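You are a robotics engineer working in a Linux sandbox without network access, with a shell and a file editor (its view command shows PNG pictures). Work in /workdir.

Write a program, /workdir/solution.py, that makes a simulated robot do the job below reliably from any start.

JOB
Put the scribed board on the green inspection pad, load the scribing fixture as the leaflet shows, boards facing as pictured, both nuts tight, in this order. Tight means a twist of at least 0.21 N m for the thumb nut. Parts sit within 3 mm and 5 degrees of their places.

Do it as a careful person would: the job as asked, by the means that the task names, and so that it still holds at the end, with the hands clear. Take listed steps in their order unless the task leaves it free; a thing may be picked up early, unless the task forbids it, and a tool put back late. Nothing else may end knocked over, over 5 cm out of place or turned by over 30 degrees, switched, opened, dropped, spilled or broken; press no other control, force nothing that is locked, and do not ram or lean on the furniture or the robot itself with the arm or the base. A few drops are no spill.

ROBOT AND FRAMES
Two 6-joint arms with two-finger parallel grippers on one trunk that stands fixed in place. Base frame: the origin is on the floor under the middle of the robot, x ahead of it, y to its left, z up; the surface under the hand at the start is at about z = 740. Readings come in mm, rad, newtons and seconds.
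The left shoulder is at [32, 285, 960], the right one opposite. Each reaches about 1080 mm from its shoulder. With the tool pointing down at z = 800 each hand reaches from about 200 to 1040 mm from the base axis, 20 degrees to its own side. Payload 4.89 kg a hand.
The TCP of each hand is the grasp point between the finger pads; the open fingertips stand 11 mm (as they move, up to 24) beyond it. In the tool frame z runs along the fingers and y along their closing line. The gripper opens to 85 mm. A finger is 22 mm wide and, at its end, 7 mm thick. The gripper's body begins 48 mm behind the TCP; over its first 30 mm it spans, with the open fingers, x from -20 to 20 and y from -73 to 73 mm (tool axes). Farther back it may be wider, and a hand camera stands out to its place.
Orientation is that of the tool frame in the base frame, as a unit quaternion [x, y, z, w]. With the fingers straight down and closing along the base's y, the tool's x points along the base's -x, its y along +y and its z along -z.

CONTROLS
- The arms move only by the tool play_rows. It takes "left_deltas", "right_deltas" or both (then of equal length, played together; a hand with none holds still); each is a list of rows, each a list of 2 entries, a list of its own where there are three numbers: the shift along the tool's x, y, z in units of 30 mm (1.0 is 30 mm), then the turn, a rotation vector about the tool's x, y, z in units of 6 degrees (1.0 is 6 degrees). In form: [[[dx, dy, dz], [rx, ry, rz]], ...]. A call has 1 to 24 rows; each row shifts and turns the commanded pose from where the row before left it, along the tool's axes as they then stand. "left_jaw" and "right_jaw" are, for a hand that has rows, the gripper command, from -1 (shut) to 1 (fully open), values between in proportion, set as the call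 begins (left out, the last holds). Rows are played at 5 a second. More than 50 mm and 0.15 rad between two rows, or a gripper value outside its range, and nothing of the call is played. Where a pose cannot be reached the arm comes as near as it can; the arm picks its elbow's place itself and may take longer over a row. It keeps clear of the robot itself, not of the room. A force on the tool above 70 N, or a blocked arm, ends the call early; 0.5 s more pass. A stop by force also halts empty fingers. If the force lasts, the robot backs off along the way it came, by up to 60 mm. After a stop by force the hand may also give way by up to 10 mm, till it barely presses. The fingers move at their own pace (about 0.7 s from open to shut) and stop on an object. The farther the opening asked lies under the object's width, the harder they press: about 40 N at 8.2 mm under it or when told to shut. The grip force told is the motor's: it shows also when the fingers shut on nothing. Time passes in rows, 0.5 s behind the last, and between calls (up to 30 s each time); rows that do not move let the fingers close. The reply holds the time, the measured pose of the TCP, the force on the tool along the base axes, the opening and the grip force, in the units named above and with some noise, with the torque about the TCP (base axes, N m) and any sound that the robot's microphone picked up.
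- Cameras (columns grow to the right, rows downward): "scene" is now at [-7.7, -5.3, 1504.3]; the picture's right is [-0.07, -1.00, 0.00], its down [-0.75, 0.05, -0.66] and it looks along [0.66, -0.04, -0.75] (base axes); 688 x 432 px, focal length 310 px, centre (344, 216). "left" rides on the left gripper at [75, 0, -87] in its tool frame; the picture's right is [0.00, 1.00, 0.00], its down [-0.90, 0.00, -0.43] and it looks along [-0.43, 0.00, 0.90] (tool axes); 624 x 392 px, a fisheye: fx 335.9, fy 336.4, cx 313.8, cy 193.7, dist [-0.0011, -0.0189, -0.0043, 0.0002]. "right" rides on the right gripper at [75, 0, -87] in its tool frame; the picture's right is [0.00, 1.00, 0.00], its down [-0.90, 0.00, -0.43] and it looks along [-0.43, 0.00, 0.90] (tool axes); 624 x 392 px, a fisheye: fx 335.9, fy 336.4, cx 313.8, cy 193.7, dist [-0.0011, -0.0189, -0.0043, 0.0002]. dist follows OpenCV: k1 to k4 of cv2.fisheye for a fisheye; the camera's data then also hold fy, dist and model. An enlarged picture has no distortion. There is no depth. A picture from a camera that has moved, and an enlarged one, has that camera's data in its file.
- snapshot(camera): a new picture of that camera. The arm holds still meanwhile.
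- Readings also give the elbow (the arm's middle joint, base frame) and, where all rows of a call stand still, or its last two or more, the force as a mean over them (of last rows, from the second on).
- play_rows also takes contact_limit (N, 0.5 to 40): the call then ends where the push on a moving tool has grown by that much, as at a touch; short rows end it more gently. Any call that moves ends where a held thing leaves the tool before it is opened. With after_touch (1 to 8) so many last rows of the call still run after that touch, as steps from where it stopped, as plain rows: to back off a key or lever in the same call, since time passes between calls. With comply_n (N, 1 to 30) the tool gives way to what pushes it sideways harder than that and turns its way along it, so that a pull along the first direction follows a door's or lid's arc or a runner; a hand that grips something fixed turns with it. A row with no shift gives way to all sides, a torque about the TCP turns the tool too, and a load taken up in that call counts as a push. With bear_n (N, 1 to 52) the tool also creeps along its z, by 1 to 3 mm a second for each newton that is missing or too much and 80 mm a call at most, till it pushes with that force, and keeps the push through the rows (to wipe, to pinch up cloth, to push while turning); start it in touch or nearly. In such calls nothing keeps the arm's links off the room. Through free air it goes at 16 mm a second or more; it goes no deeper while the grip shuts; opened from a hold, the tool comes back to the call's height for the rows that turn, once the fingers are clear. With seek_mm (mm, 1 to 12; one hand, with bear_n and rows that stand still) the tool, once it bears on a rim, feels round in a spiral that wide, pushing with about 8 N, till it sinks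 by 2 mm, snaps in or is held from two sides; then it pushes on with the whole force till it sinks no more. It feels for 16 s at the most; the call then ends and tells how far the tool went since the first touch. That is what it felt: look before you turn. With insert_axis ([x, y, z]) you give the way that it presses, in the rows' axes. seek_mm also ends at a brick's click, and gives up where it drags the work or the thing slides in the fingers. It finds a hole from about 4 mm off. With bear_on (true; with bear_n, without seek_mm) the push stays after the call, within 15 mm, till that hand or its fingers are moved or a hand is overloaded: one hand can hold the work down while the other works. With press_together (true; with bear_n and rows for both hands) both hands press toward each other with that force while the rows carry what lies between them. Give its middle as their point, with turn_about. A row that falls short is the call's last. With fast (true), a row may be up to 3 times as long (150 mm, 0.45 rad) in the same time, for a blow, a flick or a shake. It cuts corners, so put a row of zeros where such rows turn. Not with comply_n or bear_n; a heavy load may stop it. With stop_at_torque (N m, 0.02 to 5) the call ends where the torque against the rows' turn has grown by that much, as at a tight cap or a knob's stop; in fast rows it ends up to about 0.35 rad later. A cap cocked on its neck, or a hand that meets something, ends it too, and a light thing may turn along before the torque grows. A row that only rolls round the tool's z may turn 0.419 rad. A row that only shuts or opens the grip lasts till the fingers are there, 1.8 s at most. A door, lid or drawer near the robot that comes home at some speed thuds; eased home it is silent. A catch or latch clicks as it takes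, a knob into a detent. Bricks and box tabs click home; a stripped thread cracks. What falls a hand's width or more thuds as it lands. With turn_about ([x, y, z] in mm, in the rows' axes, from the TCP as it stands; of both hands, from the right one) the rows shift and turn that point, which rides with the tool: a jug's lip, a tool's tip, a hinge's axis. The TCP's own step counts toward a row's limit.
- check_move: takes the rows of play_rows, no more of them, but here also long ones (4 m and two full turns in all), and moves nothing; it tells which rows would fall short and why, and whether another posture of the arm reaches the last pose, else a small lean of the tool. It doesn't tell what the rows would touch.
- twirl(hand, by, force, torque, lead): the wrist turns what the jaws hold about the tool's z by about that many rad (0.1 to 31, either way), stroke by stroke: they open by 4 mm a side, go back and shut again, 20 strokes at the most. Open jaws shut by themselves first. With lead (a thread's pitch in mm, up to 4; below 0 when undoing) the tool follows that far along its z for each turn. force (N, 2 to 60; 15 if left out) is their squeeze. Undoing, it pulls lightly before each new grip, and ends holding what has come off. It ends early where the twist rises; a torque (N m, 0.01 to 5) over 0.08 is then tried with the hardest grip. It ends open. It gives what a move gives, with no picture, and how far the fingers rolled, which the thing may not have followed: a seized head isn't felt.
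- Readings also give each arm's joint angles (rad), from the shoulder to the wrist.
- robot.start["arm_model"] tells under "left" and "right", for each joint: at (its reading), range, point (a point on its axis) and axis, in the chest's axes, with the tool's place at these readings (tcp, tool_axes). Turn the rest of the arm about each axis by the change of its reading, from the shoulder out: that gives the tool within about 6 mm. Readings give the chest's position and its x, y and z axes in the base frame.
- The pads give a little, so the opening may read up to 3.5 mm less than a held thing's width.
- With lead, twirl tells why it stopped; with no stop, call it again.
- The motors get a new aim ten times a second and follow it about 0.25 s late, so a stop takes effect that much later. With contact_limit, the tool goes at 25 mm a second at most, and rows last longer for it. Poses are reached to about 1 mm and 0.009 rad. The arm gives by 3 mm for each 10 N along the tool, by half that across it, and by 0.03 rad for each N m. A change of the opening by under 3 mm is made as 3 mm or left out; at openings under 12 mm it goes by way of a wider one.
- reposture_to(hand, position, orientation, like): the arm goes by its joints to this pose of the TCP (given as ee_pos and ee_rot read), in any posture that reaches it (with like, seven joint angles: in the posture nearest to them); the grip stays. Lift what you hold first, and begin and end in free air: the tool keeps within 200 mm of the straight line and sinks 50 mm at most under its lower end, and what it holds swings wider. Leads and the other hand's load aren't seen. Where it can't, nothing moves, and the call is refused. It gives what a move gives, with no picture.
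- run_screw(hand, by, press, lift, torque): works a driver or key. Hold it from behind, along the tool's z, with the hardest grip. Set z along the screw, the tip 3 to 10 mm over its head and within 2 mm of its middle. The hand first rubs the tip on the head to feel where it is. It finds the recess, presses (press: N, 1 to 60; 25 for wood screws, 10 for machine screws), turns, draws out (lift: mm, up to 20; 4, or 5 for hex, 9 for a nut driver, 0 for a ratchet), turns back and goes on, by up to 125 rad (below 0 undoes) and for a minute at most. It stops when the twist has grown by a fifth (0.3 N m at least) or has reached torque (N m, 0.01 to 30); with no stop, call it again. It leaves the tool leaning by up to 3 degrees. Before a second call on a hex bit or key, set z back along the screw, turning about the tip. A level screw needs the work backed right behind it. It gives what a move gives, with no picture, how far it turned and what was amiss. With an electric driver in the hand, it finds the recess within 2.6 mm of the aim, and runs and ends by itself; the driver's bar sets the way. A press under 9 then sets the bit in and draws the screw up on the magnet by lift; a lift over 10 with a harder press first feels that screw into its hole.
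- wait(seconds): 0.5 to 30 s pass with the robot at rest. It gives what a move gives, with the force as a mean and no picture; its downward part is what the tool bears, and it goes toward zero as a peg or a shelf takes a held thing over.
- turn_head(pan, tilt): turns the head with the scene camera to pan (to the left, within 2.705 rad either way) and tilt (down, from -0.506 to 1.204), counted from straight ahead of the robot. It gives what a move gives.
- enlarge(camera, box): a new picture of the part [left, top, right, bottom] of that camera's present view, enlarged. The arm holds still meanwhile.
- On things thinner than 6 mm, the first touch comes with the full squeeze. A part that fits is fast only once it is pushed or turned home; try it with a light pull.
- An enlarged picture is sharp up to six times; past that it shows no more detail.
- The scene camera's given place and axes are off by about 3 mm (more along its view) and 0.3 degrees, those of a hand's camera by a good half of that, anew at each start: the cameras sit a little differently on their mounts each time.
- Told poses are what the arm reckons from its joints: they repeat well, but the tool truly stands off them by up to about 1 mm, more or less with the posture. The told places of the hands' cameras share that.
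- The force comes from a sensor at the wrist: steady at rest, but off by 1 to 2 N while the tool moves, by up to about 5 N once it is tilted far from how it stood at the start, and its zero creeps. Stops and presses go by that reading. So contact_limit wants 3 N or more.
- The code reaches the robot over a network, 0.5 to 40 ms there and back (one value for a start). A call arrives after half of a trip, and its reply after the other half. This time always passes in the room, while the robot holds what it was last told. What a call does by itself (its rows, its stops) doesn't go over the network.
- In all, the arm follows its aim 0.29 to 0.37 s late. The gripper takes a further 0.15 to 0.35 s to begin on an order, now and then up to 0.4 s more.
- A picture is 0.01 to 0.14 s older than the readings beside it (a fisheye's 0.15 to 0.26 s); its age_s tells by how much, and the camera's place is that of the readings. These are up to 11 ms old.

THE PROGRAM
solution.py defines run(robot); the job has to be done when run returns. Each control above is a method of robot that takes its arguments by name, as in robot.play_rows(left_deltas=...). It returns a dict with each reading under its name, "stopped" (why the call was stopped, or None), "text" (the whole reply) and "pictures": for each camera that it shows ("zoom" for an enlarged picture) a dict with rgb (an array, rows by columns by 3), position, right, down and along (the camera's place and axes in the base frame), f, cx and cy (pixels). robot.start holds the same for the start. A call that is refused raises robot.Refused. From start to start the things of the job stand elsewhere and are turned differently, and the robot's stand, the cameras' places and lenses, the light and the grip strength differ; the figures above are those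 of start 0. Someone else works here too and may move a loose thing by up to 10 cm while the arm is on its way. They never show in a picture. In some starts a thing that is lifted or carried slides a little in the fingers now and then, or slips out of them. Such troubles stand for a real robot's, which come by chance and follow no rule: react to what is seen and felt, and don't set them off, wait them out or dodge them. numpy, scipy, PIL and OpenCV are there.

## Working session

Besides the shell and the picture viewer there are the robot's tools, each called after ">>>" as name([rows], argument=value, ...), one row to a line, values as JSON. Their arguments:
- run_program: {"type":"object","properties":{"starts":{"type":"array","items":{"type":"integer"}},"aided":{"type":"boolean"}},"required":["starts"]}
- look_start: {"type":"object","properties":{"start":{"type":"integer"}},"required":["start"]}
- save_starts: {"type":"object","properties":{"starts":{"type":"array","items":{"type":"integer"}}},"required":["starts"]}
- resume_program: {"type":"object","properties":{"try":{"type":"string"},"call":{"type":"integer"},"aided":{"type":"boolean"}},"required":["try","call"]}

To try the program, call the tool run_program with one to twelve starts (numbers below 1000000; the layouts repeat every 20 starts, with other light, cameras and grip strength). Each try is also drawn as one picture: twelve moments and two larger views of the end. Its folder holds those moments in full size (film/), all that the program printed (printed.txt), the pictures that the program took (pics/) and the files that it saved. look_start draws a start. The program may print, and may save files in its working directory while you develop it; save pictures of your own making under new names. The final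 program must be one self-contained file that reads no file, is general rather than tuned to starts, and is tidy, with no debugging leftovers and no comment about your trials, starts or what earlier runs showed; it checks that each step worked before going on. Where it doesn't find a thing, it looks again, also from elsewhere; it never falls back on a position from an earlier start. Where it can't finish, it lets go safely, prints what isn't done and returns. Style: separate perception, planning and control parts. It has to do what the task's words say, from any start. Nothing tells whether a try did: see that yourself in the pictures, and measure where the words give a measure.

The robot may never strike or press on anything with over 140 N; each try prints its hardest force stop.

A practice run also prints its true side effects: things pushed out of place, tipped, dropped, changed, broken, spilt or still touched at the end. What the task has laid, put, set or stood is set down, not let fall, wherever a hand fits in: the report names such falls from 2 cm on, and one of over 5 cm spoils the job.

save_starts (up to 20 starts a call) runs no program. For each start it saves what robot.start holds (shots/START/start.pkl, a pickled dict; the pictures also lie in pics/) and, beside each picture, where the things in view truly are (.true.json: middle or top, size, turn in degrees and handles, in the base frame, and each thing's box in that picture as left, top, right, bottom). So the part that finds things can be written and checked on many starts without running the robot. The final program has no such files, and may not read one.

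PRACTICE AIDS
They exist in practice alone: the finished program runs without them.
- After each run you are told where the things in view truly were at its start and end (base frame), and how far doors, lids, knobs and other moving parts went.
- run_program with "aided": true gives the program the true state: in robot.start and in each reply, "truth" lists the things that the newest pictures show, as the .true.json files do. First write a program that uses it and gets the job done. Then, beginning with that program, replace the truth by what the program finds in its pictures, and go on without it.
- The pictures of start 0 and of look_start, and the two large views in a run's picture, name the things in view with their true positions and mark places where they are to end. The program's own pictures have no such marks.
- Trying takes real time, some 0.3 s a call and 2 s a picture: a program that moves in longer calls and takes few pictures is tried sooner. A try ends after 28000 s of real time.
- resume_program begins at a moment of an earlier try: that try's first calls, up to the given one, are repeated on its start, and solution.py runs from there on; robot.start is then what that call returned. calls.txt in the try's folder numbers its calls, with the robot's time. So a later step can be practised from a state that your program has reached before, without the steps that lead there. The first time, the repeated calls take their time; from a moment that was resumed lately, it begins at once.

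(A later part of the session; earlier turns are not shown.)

>>> run_program(starts=[2,4,8,9,13,18], aided=true)

```text
start 2: the program ran to its end; ended at 685 s after 504 calls; force stops 0; side effects: none; picture: runs/041_start2/film.png
truly, at the start (base frame, mm): scribed board middle [679.0, 30.0, 765.0], turned -90.0 degrees; green inspection pad top [565.0, 30.0, 742.0], turned 90.0 degrees; small copper board middle [673.0, 342.0, 759.0], turned -119.0 degrees; small copper board middle [640.0, 287.0, 759.0], turned 57.0 degrees; small copper board middle [607.0, 232.0, 759.0], turned -124.0 degrees; small copper board middle [611.0, 379.0, 759.0], turned 62.0 degrees; small copper board middle [578.0, 324.0, 759.0], turned -120.0 degrees; small copper board middle [545.0, 269.0, 759.0], turned 56.0 degrees; window mask middle [865.0, -351.0, 755.0], turned 123.0 degrees; locating pin middle [607.0, -133.0, 766.0], turned 111.0 degrees; locating pin middle [623.0, -175.0, 766.0], turned 111.0 degrees; thumb nut middle [741.0, -78.0, 761.0], turned -73.0 degrees; thumb nut middle [638.0, -310.0, 747.0], turned 12.0 degrees; pin holder middle [633.0, -200.0, 748.0], turned -69.0 degrees; feed plate middle [609.0, 306.0, 749.0], turned -121.0 degrees; leaflet middle [924.0, 58.0, 873.0], turned -88.0 degrees
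truly, at the end (base frame, mm): scribed board middle [565.0, 30.0, 743.0], turned 90.0 degrees; green inspection pad top [565.0, 30.0, 742.0], turned 90.0 degrees; small copper board middle [679.0, 30.0, 765.0], turned -90.0 degrees; small copper board middle [751.0, 94.0, 765.0], turned -90.0 degrees; small copper board middle [679.0, -34.0, 765.0], turned -90.0 degrees; small copper board middle [751.0, 30.0, 765.0], turned -90.0 degrees; small copper board middle [675.0, 195.0, 741.0], turned -103.0 degrees; small copper board middle [751.0, -34.0, 765.0], turned -90.0 degrees; window mask middle [865.0, -351.0, 755.0], turned 123.0 degrees; locating pin middle [607.0, -133.0, 766.0], turned 111.0 degrees; locating pin middle [623.0, -175.0, 766.0], turned 111.0 degrees; thumb nut middle [515.0, -170.0, 747.0], turned -58.0 degrees; thumb nut middle [638.0, -310.0, 747.0], turned 12.0 degrees; feed plate middle [609.0, 306.0, 749.0], turned -121.0 degrees
#109 Trying again: forced drop of scribed board
#235 Trying again: forced drop of copper board
#256 Trying again: the copper board is not between the fingers
#362 Trying again: the copper board is not between the fingers
#383 Trying again: the fingers do not get down to the copper board
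#402 Trying again: the fingers do not get down to the copper board
#423 Trying again: the copper board is not between the fingers
#442 Trying again: the fingers do not get down to the copper board
#462 Trying again: the fingers do not get down to the copper board
#484 Trying again: the fingers do not get down to the copper board
#503 Trying again: the fingers do not get down to the copper board
#503 Stopped: the fingers do not get down to the copper board. Not done: six boards in the nests; two pins in the bushes; the mask on the pins; both nuts tight; a last look at the scribed board.

start 4: the program ran to its end; ended at 623 s after 455 calls; force stops 0; side effects: none; picture: runs/041_start4/film.png
truly, at the start (base frame, mm): scribed board middle [729.0, -20.0, 765.0], turned -90.0 degrees; green inspection pad top [615.0, -20.0, 742.0], turned 90.0 degrees; small copper board middle [828.0, 320.0, 759.0], turned -88.0 degrees; small copper board middle [829.0, 256.0, 759.0], turned 88.0 degrees; small copper board middle [829.0, 192.0, 759.0], turned -93.0 degrees; small copper board middle [756.0, 319.0, 759.0], turned 93.0 degrees; small copper board middle [757.0, 255.0, 759.0], turned -89.0 degrees; small copper board middle [757.0, 191.0, 759.0], turned 87.0 degrees; window mask middle [902.0, -395.0, 755.0], turned 138.0 degrees; locating pin middle [602.0, -188.0, 766.0], turned 51.0 degrees; locating pin middle [574.0, -224.0, 766.0], turned 51.0 degrees; thumb nut middle [808.0, 10.0, 761.0], turned -78.0 degrees; thumb nut middle [660.0, -409.0, 747.0], turned -147.0 degrees; pin holder middle [557.0, -245.0, 748.0], turned -129.0 degrees; feed plate middle [793.0, 255.0, 749.0], turned -90.0 degrees; leaflet middle [986.0, 39.0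, 873.0], turned -88.0 degrees
truly, at the end (base frame, mm): scribed board middle [614.0, -21.0, 743.0], turned 91.0 degrees; green inspection pad top [615.0, -20.0, 742.0], turned 90.0 degrees; small copper board middle [819.0, 203.0, 767.0], turned -54.0 degrees; small copper board middle [801.0, 44.0, 765.0], turned -90.0 degrees; small copper board middle [829.0, 201.0, 767.0], turned -54.0 degrees; small copper board middle [729.0, -84.0, 765.0], turned -90.0 degrees; small copper board middle [801.0, -84.0, 765.0], turned -90.0 degrees; small copper board middle [801.0, -20.0, 765.0], turned -90.0 degrees; window mask middle [902.0, -395.0, 755.0], turned 138.0 degrees; locating pin middle [602.0, -188.0, 766.0], turned 51.0 degrees; locating pin middle [574.0, -224.0, 766.0], turned 51.0 degrees; thumb nut middle [724.0, -261.0, 747.0], turned -83.0 degrees; thumb nut middle [660.0, -409.0, 747.0], turned -147.0 degrees; pin holder middle [557.0, -245.0, 748.0], turned -129.0 degrees
#107 Trying again: forced drop of scribed board
#173 Trying again: forced drop of copper board
#221 Trying again: the left hand did not arrive: out of reach
#245 Trying again: forced drop of copper board
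#266 Trying again: the copper board is not between the fingers
#453 Stopped: no copper board can be found. Not done: six boards in the nests; two pins in the bushes; the mask on the pins; both nuts tight; a last look at the scribed board.

start 8: the program ran to its end; ended at 1609 s after 883 calls; force stops 0; side effects: none; picture: runs/041_start8/film.png
truly, at the start (base frame, mm): scribed board middle [629.0, -20.0, 765.0], turned -90.0 degrees; green inspection pad top [515.0, -20.0, 742.0], turned 90.0 degrees; small copper board middle [658.0, 376.0, 759.0], turned -67.0 degrees; small copper board middle [680.0, 316.0, 759.0], turned 109.0 degrees; small copper board middle [703.0, 256.0, 759.0], turned -72.0 degrees; small copper board middle [590.0, 350.0, 759.0], turned 114.0 degrees; small copper board middle [613.0, 290.0, 759.0], turned -68.0 degrees; small copper board middle [636.0, 230.0, 759.0], turned 108.0 degrees; window mask middle [744.0, -349.0, 755.0], turned 150.0 degrees; locating pin middle [515.0, -239.0, 766.0], turned 90.0 degrees; locating pin middle [515.0, -284.0, 766.0], turned 90.0 degrees; thumb nut middle [645.0, -125.0, 761.0], turned -6.0 degrees; thumb nut middle [451.0, -330.0, 747.0], turned -94.0 degrees; pin holder middle [515.0, -311.0, 748.0], turned -90.0 degrees; feed plate middle [647.0, 303.0, 749.0], turned -69.0 degrees; leaflet middle [878.0, 40.0, 873.0], turned -88.0 degrees
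truly, at the end (base frame, mm): scribed board middle [515.0, -21.0, 743.0], turned -90.0 degrees; green inspection pad top [515.0, -20.0, 742.0], turned 90.0 degrees; small copper board middle [629.0, -20.0, 765.0], turned -90.0 degrees; small copper board middle [701.0, 44.0, 765.0], turned -90.0 degrees; small copper board middle [629.0, 44.0, 765.0], turned -90.0 degrees; small copper board middle [701.0, -84.0, 765.0], turned -90.0 degrees; small copper board middle [629.0, -84.0, 765.0], turned -90.0 degrees; small copper board middle [701.0, -20.0, 765.0], turned -90.0 degrees; window mask middle [665.0, -20.0, 780.0], turned 90.0 degrees; locating pin middle [717.0, -133.0, 776.0], turned 91.0 degrees; locating pin middle [613.0, 93.0, 776.0], turned 93.0 degrees; thumb nut middle [665.0, 93.0, 779.0], turned -69.0 degrees; thumb nut middle [665.0, -133.0, 779.0], turned -172.0 degrees; pin holder middle [516.0, -311.0, 748.0], turned -89.0 degrees; feed plate middle [647.0, 303.0, 749.0], turned -69.0 degrees
#62 Trying again: the thumb nut is no longer where it was
#162 Trying again: forced drop of copper board
#344 Trying again: forced drop of copper board
#414 Trying again: forced drop of locating pin
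#512 Trying again: forced drop of window mask
#571 Trying again: forced drop of thumb nut
#725 Trying again: forced drop of thumb nut

start 9: the program ran to its end; ended at 1250 s after 636 calls; force stops 0; side effects: none; picture: runs/041_start9/film.png
truly, at the start (base frame, mm): scribed board middle [629.0, -20.0, 765.0], turned -90.0 degrees; green inspection pad top [515.0, -20.0, 742.0], turned 90.0 degrees; small copper board middle [650.0, 409.0, 759.0], turned -60.0 degrees; small copper board middle [680.0, 352.0, 759.0], turned 116.0 degrees; small copper board middle [710.0, 296.0, 759.0], turned -65.0 degrees; small copper board middle [586.0, 374.0, 759.0], turned 121.0 degrees; small copper board middle [616.0, 318.0, 759.0], turned -61.0 degrees; small copper board middle [647.0, 262.0, 759.0], turned 115.0 degrees; window mask middle [743.0, -425.0, 755.0], turned -102.0 degrees; locating pin middle [583.0, -239.0, 766.0], turned 81.0 degrees; locating pin middle [577.0, -283.0, 766.0], turned 81.0 degrees; thumb nut middle [501.0, -361.0, 747.0], turned 173.0 degrees; thumb nut middle [482.0, -113.0, 747.0], turned -172.0 degrees; pin holder middle [573.0, -310.0, 748.0], turned -99.0 degrees; feed plate middle [648.0, 335.0, 749.0], turned -62.0 degrees; leaflet middle [879.0, -14.0, 873.0], turned -88.0 degrees
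truly, at the end (base frame, mm): scribed board middle [515.0, -20.0, 743.0], turned -90.0 degrees; green inspection pad top [515.0, -20.0, 742.0], turned 90.0 degrees; small copper board middle [629.0, -20.0, 765.0], turned -90.0 degrees; small copper board middle [629.0, 44.0, 765.0], turned -90.0 degrees; small copper board middle [629.0, -84.0, 765.0], turned -90.0 degrees; small copper board middle [701.0, -20.0, 765.0], turned -90.0 degrees; small copper board middle [701.0, -84.0, 765.0], turned -90.0 degrees; small copper board middle [701.0, 44.0, 765.0], turned -90.0 degrees; window mask middle [665.0, -21.0, 780.0], turned -90.0 degrees; locating pin middle [717.0, -133.0, 776.0], turned 80.0 degrees; locating pin middle [613.0, 93.0, 776.0], turned 80.0 degrees; thumb nut middle [665.0, -133.0, 779.0], turned 95.0 degrees; thumb nut middle [665.0, 93.0, 779.0], turned 71.0 degrees; pin holder middle [573.0, -310.0, 748.0], turned -99.0 degrees; feed plate middle [648.0, 335.0, 749.0], turned -62.0 degrees
#146 Trying again: forced drop of copper board
#419 Trying again: forced drop of window mask
#487 Trying again: forced drop of thumb nut

start 13: the program ran to its end; ended at 1615 s after 881 calls; force stops 0; side effects: none; picture: runs/041_start13/film.png
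truly, at the start (base frame, mm): scribed board middle [679.0, 30.0, 765.0], turned -90.0 degrees; green inspection pad top [565.0, 30.0, 742.0], turned 90.0 degrees; small copper board middle [689.0, 389.0, 759.0], turned -69.0 degrees; small copper board middle [710.0, 328.0, 759.0], turned 107.0 degrees; small copper board middle [730.0, 267.0, 759.0], turned -74.0 degrees; small copper board middle [621.0, 366.0, 759.0], turned 112.0 degrees; small copper board middle [641.0, 305.0, 759.0], turned -70.0 degrees; small copper board middle [662.0, 245.0, 759.0], turned 106.0 degrees; window mask middle [816.0, -341.0, 755.0], turned -174.0 degrees; locating pin middle [528.0, -167.0, 766.0], turned 72.0 degrees; locating pin middle [514.0, -210.0, 766.0], turned 72.0 degrees; thumb nut middle [669.0, -132.0, 747.0], turned 172.0 degrees; thumb nut middle [438.0, -255.0, 747.0], turned -148.0 degrees; pin holder middle [506.0, -236.0, 748.0], turned -108.0 degrees; feed plate middle [676.0, 317.0, 749.0], turned -71.0 degrees; leaflet middle [935.0, 61.0, 873.0], turned -92.0 degrees
truly, at the end (base frame, mm): scribed board middle [565.0, 30.0, 743.0], turned 90.0 degrees; green inspection pad top [565.0, 30.0, 742.0], turned 90.0 degrees; small copper board middle [751.0, 94.0, 765.0], turned -90.0 degrees; small copper board middle [751.0, 30.0, 765.0], turned -90.0 degrees; small copper board middle [751.0, -34.0, 765.0], turned -90.0 degrees; small copper board middle [679.0, -34.0, 765.0], turned -90.0 degrees; small copper board middle [679.0, 94.0, 765.0], turned -90.0 degrees; small copper board middle [679.0, 30.0, 765.0], turned -90.0 degrees; window mask middle [715.0, 30.0, 780.0], turned -90.0 degrees; locating pin middle [663.0, 143.0, 776.0],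 turned 74.0 degrees; locating pin middle [767.0, -83.0, 776.0], turned 112.0 degrees; thumb nut middle [715.0, 143.0, 779.0], turned 180.0 degrees; thumb nut middle [715.0, -83.0, 779.0], turned 163.0 degrees; pin holder middle [506.0, -236.0, 748.0], turned -108.0 degrees; feed plate middle [676.0, 317.0, 749.0], turned -71.0 degrees
#84 Trying again: forced drop of scribed board
#153 Trying again: forced drop of copper board
#177 Trying again: the copper board is not between the fingers
#230 Trying again: forced drop of copper board
#316 Trying again: forced drop of copper board
#455 Trying again: forced drop of locating pin
#539 Trying again: forced drop of locating pin
#650 Trying again: forced drop of thumb nut
#673 Trying again: the right hand did not arrive: stopped in row 5 (right hand): the held thing left the tool; the commanded pose is now the measured one

start 18: the program ran to its end; ended at 576 s after 393 calls; force stops 0; side effects: none; picture: runs/041_start18/film.png
truly, at the start (base frame, mm): scribed board middle [679.0, -20.0, 765.0], turned -90.0 degrees; green inspection pad top [565.0, -20.0, 742.0], turned 90.0 degrees; small copper board middle [768.0, 374.0, 759.0], turned -110.0 degrees; small copper board middle [744.0, 314.0, 759.0], turned 66.0 degrees; small copper board middle [720.0, 255.0, 759.0], turned -115.0 degrees; small copper board middle [701.0, 401.0, 759.0], turned 71.0 degrees; small copper board middle [677.0, 341.0, 759.0], turned -111.0 degrees; small copper board middle [654.0, 282.0, 759.0], turned 65.0 degrees; window mask middle [811.0, -389.0, 755.0], turned 170.0 degrees; locating pin middle [556.0, -197.0, 766.0], turned 63.0 degrees; locating pin middle [535.0, -237.0, 766.0], turned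 63.0 degrees; thumb nut middle [766.0, -183.0, 747.0], turned -80.0 degrees; thumb nut middle [758.0, -238.0, 747.0], turned -1.0 degrees; pin holder middle [523.0, -261.0, 748.0], turned -117.0 degrees; feed plate middle [711.0, 328.0, 749.0], turned -112.0 degrees
truly, at the end (base frame, mm): scribed board middle [565.0, -21.0, 743.0], turned -90.0 degrees; green inspection pad top [565.0, -20.0, 742.0], turned 90.0 degrees; small copper board middle [756.0, 87.0, 755.0], turned -92.0 degrees; small copper board middle [744.0, 301.0, 757.0], turned 69.0 degrees; small copper board middle [709.0, 264.0, 759.0], turned -113.0 degrees; small copper board middle [697.0, 277.0, 755.0], turned -21.0 degrees; small copper board middle [751.0, -84.0, 765.0], turned -90.0 degrees; small copper board middle [751.0, -20.0, 765.0], turned -90.0 degrees; window mask middle [811.0, -389.0, 755.0], turned 170.0 degrees; locating pin middle [556.0, -197.0, 766.0], turned 63.0 degrees; locating pin middle [535.0, -237.0, 766.0], turned 63.0 degrees; thumb nut middle [766.0, -183.0, 747.0], turned -80.0 degrees; thumb nut middle [758.0, -238.0, 747.0], turned -1.0 degrees; pin holder middle [523.0, -261.0, 748.0], turned -117.0 degrees
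#160 Trying again: forced drop of copper board
#181 Trying again: the copper board is not between the fingers
#233 Trying again: the copper board is not between the fingers
#257 Trying again: forced drop of copper board
#279 Trying again: the copper board is not between the fingers
#303 Trying again: the copper board is not between the fingers
#324 Trying again: the copper board is not between the fingers
#346 Trying again: the copper board is not between the fingers
#369 Trying again: the copper board is not between the fingers
#392 Trying again: the copper board is not between the fingers
#392 Stopped: the copper board is not between the fingers. Not done: six boards in the nests; two pins in the bushes; the mask on the pins; both nuts tight; a last look at the scribed board.
```

```bash
cd /workdir && ls && cat build.sh hook.sh resume.sh && wc -l src/*.py && ls runs | tail -20
```

```text
__pycache__
build.sh
dev
final_1.py
hook.sh
hooks
old
out
pics
resume.sh
runs
shots
solution.py
src
src_bak_1
src_bak_2
src_bak_3
start0
#!/bin/bash
cd /workdir; cat src/*.py > solution.py; [ "$1" = final ] || cat dev/dbg.py >> solution.py; python3 -m py_compile solution.py && wc -l solution.py; date
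#!/bin/bash
# hook.sh hookfile "settings"
cd /workdir; ./build.sh; echo "$2" >> solution.py; cat $1 >> solution.py
#!/bin/bash
# resume.sh try call [hookfile]
cd /workdir; ./build.sh
python3 - "$@" <<'PY'
import sys,zlib,base64
b=base64.b64encode(zlib.compress(open('runs/%s/state%03d.pkl'%(sys.argv[1],int(sys.argv[2])),'rb').read())).decode()
with open('solution.py','a') as f:
    f.write('_BLOB = "%s"\n'%b)
    if len(sys.argv)>3: f.write(open(sys.argv[3]).read())
PY
  149 src/10_geometry.py
  705 src/20_perception.py
  443 src/30_planning.py
  150 src/40_control.py
  536 src/50_task.py
 1983 total
038_start55
038_start56
038_start57
038_start58
038_start59
038_start60
038_start61
038_start62
038_start63
039_start1
039_start12
039_start15
039_start7
040_start12
041_start13
041_start18
041_start2
041_start4
041_start8
041_start9
```

```bash
cd /workdir && cat src/50_task.py
```

```text
# =============================================================================
# The job
# =============================================================================

ATTEMPTS = 8
# Twists in N m: where running a nut down ends, what its last firm turn aims at, and the least that will do.
RUN_TWIST, FIRM_TWIST, TIGHT_TWIST = 0.3, 0.34, 0.25
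# The last firm turn takes the fingers over two of the knurl's flats, should they slip.
FIRM_TURN = 1.3


class Bench:
    """What is known of the work place: the fixture, and where the other things were last seen."""

    def __init__(self, robot, hands):
        self.robot, self.hands = robot, hands
        self.camera = Camera(robot, "scene")
        self.fixture = None
        self.seen = {kind.name: [] for kind in KINDS}
        self.placed = []
        self.stands = []

    def park(self, but=None):
        for hand in self.hands:
            parked = hand_pose(PARKING[hand.side])
            if hand is not but and not np.allclose(hand.aim, parked):
                hand.move(route(hand.aim, parked, hand.arm, self.fixture))

    def survey(self, kinds):
        """Look over the whole table with the head's camera, the hands out of the way."""
        self.park()
        self.robot.turn_head(pan=0.0, tilt=0.85)
        self.camera.lens = self.robot.snapshot(camera="scene")["pictures"]["scene"]
        half = np.ptp(FIELD_X) / 2, np.ptp(FIELD_Y) / 6
        centres = [np.array([np.mean(FIELD_X), np.mean(FIELD_Y) + side * 2 * half[1], TABLE_Z]) for side in (0, -1, 1)]
        views = [self.camera.view(camera_pose(self.camera.lens), centre + corners(half[0], half[1] + 70))
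                 for centre in centres]

        def matches(pattern, height, apart):
            found = [(item, view) for view, centre in zip(views, centres)
                     for item in match(view, pattern, centre + (0, 0, height), np.add(half, 10), apart)]
            return sorted(found, key=lambda pair: -pair[0].score)

        if self.fixture is None:
            found = matches(FIXTURE_PATTERN, NEST_HEIGHT, 100)
            if not found:
                raise Trouble("the fixture is not in sight")
            self.fixture = found[0][0].pose
        for kind in kinds:
            poses = []
            for item, view in matches(kind.pattern, kind.heights[0], 1.4 * min(kind.size[:2])):
                if (on_bench(view, item.pose, self.fixture) and not self.is_fitting(kind, item.pose) and
                        all(distance(item.pose, other) > min(kind.size[:2]) for other in poses)):
                    poses.append(item.pose)
            self.seen[kind.name] = poses[:len(NESTS) + 2] if kind in (BOARD, NUT) else poses[:1]

    def is_fitting(self, kind, frame):
        """Whether what was seen from afar is a part already in its place, or a bush taken for a nut."""
        known = [part for other, part in self.placed if other is kind]
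        if kind is NUT:
            known += [self.fixture @ pose((*bush, 0)) for bush in BUSHES]
        return any(distance(frame, part) < 22 for part in known)

    def note(self, kind, fits, place, half):
        """Replace what was known of a kind round a place by these fits; returns those of loose things."""
        loose = []
        for fit in fits:
            if (fit.support > DOUBTFUL and
                    not any(other is kind and is_same(kind, fit.pose, part) for other, part in self.placed) and
                    not any(is_same(kind, fit.pose, other.pose) for other in loose)):
                loose.append(fit)
        found = [fit.pose for fit in loose if fit.support >= kind.support]
        self.seen[kind.name] = found + [frame for frame in self.seen[kind.name]
                                        if np.abs(middle_of(kind, frame) - place)[:2].max() > 0.75 * half and
                                        all(distance(frame, other) > 30 for other in found)]
        return loose

    def update(self, views, kind, place, half):
        """Correct the poses of things seen earlier near a place, if these views show them clearly."""
        for index, frame in enumerate(self.seen[kind.name]):
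            if distance(frame, pose(place)) < max(kind.size) + 130:
                clear = [fit.pose for fit in recognise(views, kind, frame[:3, 3], half, self.fixture)
                         if fit.support >= CLEAR]
                self.seen[kind.name][index] = min(clear or [frame], key=lambda part: distance(part, frame))

    def forget(self, kind, frame):
        self.seen[kind.name] = [other for other in self.seen[kind.name] if distance(other, frame) > 8]

    def book(self, kind, goal, part):
        """Record that a part rests at a goal, or with None that there is none."""
        self.placed = [(other, frame) for other, frame in self.placed
                       if other is not kind or distance(frame, goal) > 8]
        if part is not None:
            self.forget(kind, part)
            self.placed.append((kind, part))

    def relief(self, but=None, felt=()):
        things = self.placed + [(kind, frame) for kind in KINDS for frame in self.seen[kind.name] if frame is not but]
        return Relief(np.vstack([apply(self.fixture, fixture_points())] + [part_points(*thing) for thing in things] +
                                [stand_points(board) for board in self.stands] + list(felt)))


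class Worker:
    """One hand's skills. Its fixture is the fixture's pose as this hand reckons it.

    For the present step, tried holds the grasps so far and felt the places where the fingers were stopped.
    """

    def __init__(self, hand, bench):
        self.hand, self.bench = hand, bench
        self.fixture = None
        self.tried, self.felt = [], []

    def travel(self, target):
        """Go to a pose, the other hand out of the way; a load is carried slowly."""
        hand, bench = self.hand, self.bench
        bench.park(but=hand)
        if hand.load is None:
            hand.move(route(hand.aim, target, hand.arm, bench.fixture))
        else:
            hand.move(carrying_route(hand.aim, target, hand.load, bench.relief(), hand.arm, bench.fixture), 20.0)

    def calibrate(self):
        """Measure the fixture and the camera's mounting from the nests' dots and one touch."""
        hand, fixture, views = self.hand, self.bench.fixture, []
        hand.jaws(85)
        for position, yaw in (((-10, 0, 150), 0.0), ((-10, 0, 130), 1.3), ((-10, 0, 130), -1.3),
                              ((-10, -80, 110), 0.0), ((-10, 80, 110), 0.0), ((-10, 0, 90), 0.0)):
            self.travel(fixture @ hand_pose(position, yaw))
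            views.append(hand.view(apply(fixture, corners(75, 100))))
        found = [locate_fixture(view, fixture) for view in views]
        if any(frame is None for frame in found):
            raise Trouble("the fixture is not where it seemed to be")
        sightings = [(view, *find_dots(view, frame)) for view, frame in zip(views, found)]
        if min(len(indices) for _, indices, _ in sightings) < 5:
            raise Trouble("the nests do not show clearly")
        mount, fixture, _ = calibrate(sightings, found[0])
        bare = np.bincount(sightings[-1][1] // 3, minlength=len(NESTS))
        hand.jaws(14)
        spot = fixture @ hand_pose((*NESTS[len(NESTS) - 1 - bare[::-1].argmax()], tip_reach(14)))
        self.travel(raised(spot, 10))
        touched = hand.feel(raised(spot, -6), step=1.0)
        hand.rest()
        height = hand.pose[2, 3] - tip_reach(hand.opening)
        hand.move([raised(hand.aim, 30)])
        mount, fixture, miss = calibrate(sightings, raised(fixture, height - fixture[2, 3]))
        if not touched or miss > 0.2:
            raise Trouble("the fixture could not be measured")
        hand.camera.mount = mount
        self.fixture = self.bench.fixture = fixture

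    # ---- Finding

    def stereo(self, place, half, height, offsets):
        """Views of a place from several sides."""
        hand, views = self.hand, []
        if hand.opening < 80:
            hand.jaws(85)
        tools = look_poses(place, hand.arm, self.fixture, height, offsets)
        for tool in sorted(tools, key=lambda tool: distance(tool, hand.pose)):
            self.travel(tool)
            views.append(hand.view(place + corners(half, half)))
        return views

    def look(self, kind, place, half=120.0):
        """Look round a place for loose things of a kind, and at what lies next to them.

        Yields their poses, the nearest first; what is unclear or lies askew gets a closer look.
        """
        bench, place = self.bench, np.append(place[:2], TABLE_Z + 20)
        views = self.stereo(place, half + 0.5 * max(kind.size[:2]) + 40 * (kind is PIN),
                            LOOK_Z + 40 * (kind is MASK), PAIR)
        for other in (HOLDER, MASK, NUT):
            if other is not kind:
                bench.update(views, other, place, 110 if other is HOLDER else 30)
        if kind is PIN:
            fits = bench.note(PIN, standing_pins(views, bench.seen[PIN.name], bench.seen[HOLDER.name]), place, 0)
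            yield from [fit.pose for fit in fits if fit.support >= PIN.support]
        fits = bench.note(kind, scan(views, kind, place, half, self.fixture), place, half)
        for fit in sorted(fits, key=lambda fit: (fit.support < kind.support,
                                                 distance(fit.pose, pose(place)) - 300 * min(fit.support, SURE))):
            if kind is PIN or kind not in (MASK, PAD) and (fit.support < kind.support or tilt_of(fit.pose) > ASKEW):
                fit = self.look_closer(kind, fit.pose)
            if fit and fit.support >= kind.support:
                yield fit.pose

    def look_closer(self, kind, rough):
        middle = middle_of(kind, rough)
        fits = scan(self.stereo(middle, 48, CLOSE_Z, TRIANGLE), kind, middle, 18, self.fixture, [rough])
        return max(self.bench.note(kind, fits, middle, 18), default=None,
                   key=lambda fit: fit.support - 0.01 * np.linalg.norm(middle_of(kind, fit.pose) - middle))

    def places_to_look(self, kind):
        clues = (PIN, HOLDER) if kind is PIN else (kind,)
        start = self.hand.pose[:3, 3]
        for survey in (False, True):
            if survey:
                self.bench.survey(clues[-1:])
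            yield from [frame[:3, 3] for clue in clues for frame in self.bench.seen[clue.name]]
        yield from search_places(self.hand.arm, start, self.fixture)

    def find(self, kind):
        arm = self.hand.arm
        for place in self.places_to_look(kind):
            if min(arm.spare_reach(tool) for tool in look_poses(place, arm, self.fixture)) > 10:
                for part in self.look(kind, place):
                    return part
        raise Impasse(f"no {kind.name} can be found")

    def inspect(self, kind, expected, guided=False):
        return measure(self.hand.view(box_points(kind, expected)), kind, expected, guided)

    def stand_over(self, goal):
        """Bring the open hand to where its camera has a place in close view."""
        hand = self.hand
        if distance(hand.pose, goal) > 25 or hand.pose[2, 3] - goal[2, 3] > 75 or lean_of(hand.pose) > 0.1:
            self.travel(hand_pose(goal[:3, 3] + (0, 0, 60)))

    def confirm(self, kind, goal):
        """Look whether a part rests at its goal, and book the finding."""
        if self.hand.opening < 2 * min(kind.size[:2]) + 8 and kind is not MASK:
            self.hand.jaws(85)
        self.stand_over(goal)
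        part = self.inspect(kind, goal, guided=True)
        seated = part is not None and is_seated(kind, part, goal)
        self.bench.book(kind, goal, part if seated else None)
        if part is not None and not seated:
            self.bench.forget(kind, part)
            self.bench.seen[kind.name].insert(0, part)
        return seated

    # ---- Picking and placing

    def pick(self, kind, seen, goal):
        hand, bench = self.hand, self.bench
        relief = bench.relief(but=seen, felt=self.felt)
        part = resting(kind, seen, relief)
        grasp = plan_grasp(kind, part, goal, relief, hand.arm, self.fixture, self.tried)
        if grasp is None:
            raise Trouble(f"the {kind.name} lies so that it cannot be gripped")
        self.tried.append(grasp.pose)
        way_in, hover = approach(kind, part, grasp)
        hand.jaws(grasp.opening)
        self.travel(shifted(grasp.pose, -hover * way_in))
        closer = self.inspect(kind, part)
        if closer is None or distance(closer, part) > 5:
            raise Trouble(f"the {kind.name} is no longer where it was")
        closer = resting(kind, closer, relief)
        target = closer @ inverse(part) @ grasp.pose
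        hand.settle(shifted(target, -hover * way_in))
        hand.feel(shifted(target, -4 * grasp.touch * way_in), step=3.0)
        if grasp.touch:
            hand.feel(shifted(target, 4 * way_in), limit=3.0, step=1.0)
        if hand.pose[2, 3] - target[2, 3] > 5:
            self.felt.append(apply(hand.pose, fingertip_points(grasp.opening)))
            raise Trouble(f"the fingers do not get down to the {kind.name}")
        hand.jaws(grasp.width - (5 if kind in (BOARD, SCRIBED) else 12))
        if not hand.grips(grasp.width):
            raise Trouble(f"the {kind.name} is not between the fingers")
        hand.load = as_held(kind, inverse(hand.pose) @ closer, grasp.width)
        bench.forget(kind, seen)
        if kind is BOARD and on_stand(closer, self.fixture):
            bench.stands.append(closer)
        hand.move([raised(hand.aim, 18)], 4.5)

    def take(self, kind, goal):
        """Get a part into the hand the way its goal needs it, putting it down in between if need be."""
        hand = self.hand
        for _ in range(4):
            self.pick(kind, self.find(kind), goal)
            if can_place(hand.load, plan_placing(hand.load, goal, hand.arm, self.fixture),
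                         self.bench.relief(), hand.arm):
                return self.check_load()
            self.set_aside()
        raise Trouble(f"the {kind.name} cannot be gripped the right way")

    def check_load(self):
        """Measure anew how the load sits in the fingers, where it may have slid; returns its pose in the room."""
        hand, kind = self.hand, self.hand.load.kind
        if hand.holds_load():
            expected = hand.pose @ hand.load.pose
            view = hand.view(box_points(kind, expected))
            for slide in (0.0, 5.0):
                part = measure(view, kind, raised(expected, -slide), guided=True)
                if part is not None:
                    hand.load = hand.load._replace(pose=inverse(hand.pose) @ part)
                    return part
        raise Trouble(f"the {kind.name} is not held as it should be")

    def lower(self, goal, slack):
        """Bring the load down to its goal; returns whether it got there, but for some slack in height."""
        hand = self.hand
        lead_in = LEAD_IN[hand.load.kind.name]
        above = raised(plan_placing(hand.load, goal, hand.arm, self.fixture), lead_in + 8)
        if distance(hand.pose, above) > 10 or np.linalg.norm(turn_between(hand.pose, above)) > 0.2:
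            self.travel(above)
        else:
            hand.move([above], 5.0)
        self.check_load()
        target = plan_placing(hand.load, goal, hand.arm, self.fixture)
        if not can_place(hand.load, target, self.bench.relief(), hand.arm):
            raise Trouble(f"the {hand.load.kind.name} has to be gripped anew")
        hand.settle(raised(target, lead_in))
        hand.feel(raised(target, -1.5), limit=5.0, step=1.0)
        hand.rest()
        height = self.check_load()[2, 3] - goal[2, 3]
        for options in ({"comply_n": 2}, {"comply_n": 2}, {"seek_mm": 4}):
            if min(height, hand.pose[2, 3] - target[2, 3]) < slack or lean_of(target) > 0.2:
                break
            hand.press(6, **options)
            height = self.check_load()[2, 3] - goal[2, 3]
        return height < slack + 0.5

    def place(self, goal, slack):
        if not any(self.lower(goal, slack) for _ in range(3)):
            raise Trouble(f"the {self.hand.load.kind.name} does not go into its place")

    def let_go(self):
        """Open and draw back, noting where the load was last."""
        hand = self.hand
        if hand.load:
            part = hand.pose @ hand.load.pose
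            if not hand.holds_load():
                part = pose((*part[:2, 3], TABLE_Z))
            self.bench.seen[hand.load.kind.name].insert(0, righted(part) if hand.load.kind is PIN else part)
        hand.jaws(min(max(hand.opening, hand.load.width if hand.load else 0) + 11, 85))
        hand.load = None
        hand.follow([raised(hand.aim, 30)], 8.0)
        hand.aim = hand.pose

    def set_aside(self):
        """Put the load down on a bare stretch of the table."""
        hand = self.hand
        target = plan_setting_down(hand.load, hand.pose, self.bench.relief(), hand.arm, self.fixture)
        self.travel(raised(target, 22))
        hand.settle(raised(target, 15))
        hand.feel(raised(target, -12), step=1.5)
        self.let_go()

    def recover(self):
        """Get the hand empty and clear after a mishap."""
        hand = self.hand
        hand.rest()
        hand.aim = hand.pose
        if hand.holds_load():
            self.set_aside()
        else:
            self.let_go()

    def persist(self, action, is_done=lambda: False):
        """Try a step till it works."""
        self.tried, self.felt = [], []
        for attempt in range(ATTEMPTS):
            try:
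                if attempt:
                    self.recover()
                return (attempt and is_done()) or action()
            except Trouble as trouble:
                print(f"Trying again: {trouble}")
                last = trouble
        raise Impasse(last)

    def fetch(self, kind, goal, slack=1.5):
        def once():
            self.take(kind, goal)
            self.place(goal, slack)
            self.let_go()
            if not self.confirm(kind, goal):
                raise Trouble(f"the {kind.name} does not rest in its place")
        self.persist(once, lambda: self.confirm(kind, goal))

    # ---- Nuts

    def nut_height(self, seat):
        """How high a nut on a stud stands over its seat, or None if the stud has none."""
        hand = self.hand
        if hand.opening < 2 * NUT_RADIUS + 10:
            hand.jaws(2 * NUT_RADIUS + 13)
        self.stand_over(seat)
        view = hand.view(box_points(NUT, raised(seat, 6), 12))
        found = [measure(view, NUT, raised(seat, height), guided=True) for height in (0, 5, 10)]
        heights = [nut[2, 3] - seat[2, 3] for nut in found if nut is not None and distance(nut, seat) < 3]
        return np.median(heights) if heights else None

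    def straddle_nut(self, seat, yaw=None):
        """Centre the open fingers on the nut of a stud; returns how high it stands over its seat."""
        hand, height = self.hand, self.nut_height(seat)
        if height is None:
            self.bench.seen[NUT.name].insert(0, seat)
            raise Trouble("the thumb nut is not on its stud")
        tips = raised(seat, height - NUT_HEIGHT + 3.5)[:3, 3]
        target = hand_pose(tips + (0, 0, tip_reach(2 * NUT_RADIUS)), hand_yaw(hand.pose) if yaw is None else yaw)
        hand.settle(raised(target, max(hand.pose[2, 3] - target[2, 3], 0)))
        hand.feel(target, step=3.0)
        return height

    def spin_nut(self, angle, twist=RUN_TWIST):
        return self.hand.twirl(by=angle, force=15, torque=twist, lead=np.copysign(THREAD_PITCH, angle))

    def is_tight(self, seat):
        """Give the nut on a stud a firm turn and measure the twist; one that binds above its seat is backed off."""
        self.straddle_nut(seat, FIRM_TURN / 2)
        if self.hand.wring(FIRM_TURN, FIRM_TWIST) < TIGHT_TWIST:
            return False
        self.let_go()
        if self.confirm(NUT, seat):
            return True
        self.straddle_nut(seat)
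        self.spin_nut(-2 * np.pi, 2 * RUN_TWIST)
        return False

    def tighten(self, seat):
        """Run the nut on a stud down till it is tight on its seat."""
        for _ in range(ATTEMPTS):
            nearly_down = self.straddle_nut(seat) < THREAD_PITCH
            if (self.spin_nut(15) or nearly_down) and self.is_tight(seat):
                return
        raise Trouble("the thumb nut does not come tight")

    def fit_nut(self, seat):
        def once():
            if self.nut_height(seat) is None:
                start = raised(seat, STUD_TOP - MASK_SEAT - 6.5)
                self.take(NUT, start)
                self.place(start, 4.0)
                self.hand.load = None
                self.spin_nut(9)
            self.tighten(seat)
        self.persist(once)


class Job:
    """The steps of the job: boards with the left hand, all else with the right."""

    def __init__(self, robot):
        hands = Hand(robot, "left"), Hand(robot, "right")
        self.bench = Bench(robot, hands)
        self.left, self.right = (Worker(hand, self.bench) for hand in hands)
        self.loaded = []
        self.steps = [("measuring the fixture", self.prepare),
                      ("clearing loose nuts away", self.clear_nuts),
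                      ("the scribed board on the pad", self.unload),
                      ("six boards in the nests", self.load_boards),
                      ("two pins in the bushes", self.insert_pins),
                      ("the mask on the pins", self.lay_mask),
                      ("both nuts tight", self.fit_nuts),
                      ("a last look at the scribed board", self.unload)]

    def prepare(self):
        self.left.persist(lambda: self.bench.survey((BOARD, SCRIBED, MASK, NUT, HOLDER, PAD)))
        for worker in (self.left, self.right):
            worker.persist(worker.calibrate)

    def clear_nuts(self):
        worker = self.right
        pad = worker.persist(lambda: worker.find(PAD))

        def clear_one():
            for nut in worker.look(NUT, apply(worker.fixture, (-20, 0, -NEST_HEIGHT)), 170):
                if in_the_way(nut, worker.fixture, pad):
                    worker.pick(NUT, nut, nut)
                    worker.set_aside()
                    return True
            return False

        for _ in range(ATTEMPTS):
            if not worker.persist(clear_one):
                return
        raise Impasse("a thumb nut stays in the way")

    def unload(self):
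        worker = self.left
        for _ in range(3):
            goal = raised(worker.persist(lambda: worker.find(PAD)), BOARD_THICKNESS)
            if worker.persist(lambda: worker.confirm(SCRIBED, goal)):
                return
            worker.fetch(SCRIBED, goal, slack=7.0)
        raise Impasse("the scribed board does not stay on the pad")

    def worker_for(self, kind):
        return self.left if kind is BOARD else self.right

    def load(self, kind, seats):
        """Bring parts to their seats in the fixture, then check all that has been loaded so far."""
        missing, checker = [(kind, pose(seat)) for seat in seats], self.worker_for(kind)
        self.loaded += missing
        for _ in range(3):
            for part, seat in missing:
                worker = self.worker_for(part)
                worker.fetch(part, worker.fixture @ seat)
            missing = [(part, seat) for part, seat in self.loaded[::-1]
                       if not checker.persist(lambda: checker.confirm(part, checker.fixture @ seat))]
            if not missing:
                return
        raise Impasse(f"a {missing[0][0].name} does not stay in its place")

    def load_boards(self):
        self.load(BOARD, [(*nest, BOARD_THICKNESS) for nest in NESTS])

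    def insert_pins(self):
        self.load(PIN, [(*bush, BASE_TOP + PIN_LENGTH) for bush in BUSHES])

    def lay_mask(self):
        self.right.fetch(MASK, self.right.fixture @ pose((0, 0, MASK_SEAT)))

    def fit_nuts(self):
        """Fit both nuts, and go over the first again once the second has drawn the mask down."""
        worker = self.right
        seats = [worker.fixture @ pose((*stud, MASK_SEAT + NUT_HEIGHT)) for stud in STUDS]
        for seat in seats:
            worker.fit_nut(seat)
        if not worker.persist(lambda: worker.is_tight(seats[0])):
            worker.fit_nut(seats[0])

    def run(self):
        while self.steps:
            self.steps[0][1]()
            self.steps.pop(0)

    def stand_clear(self):
        for worker in (self.left, self.right):
            if worker.hand.load:
                worker.recover()
        self.bench.park()


def run(robot):
    job = Job(robot)
    try:
        job.run()
    except (Impasse, Trouble, robot.Refused) as reason:
        print(f"Stopped: {reason}. Not done: {'; '.join(name for name, _ in job.steps)}.")
    try:
        job.stand_clear()
    except (Trouble, robot.Refused) as reason:
        print(f"The hands are not parked: {reason}")
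```

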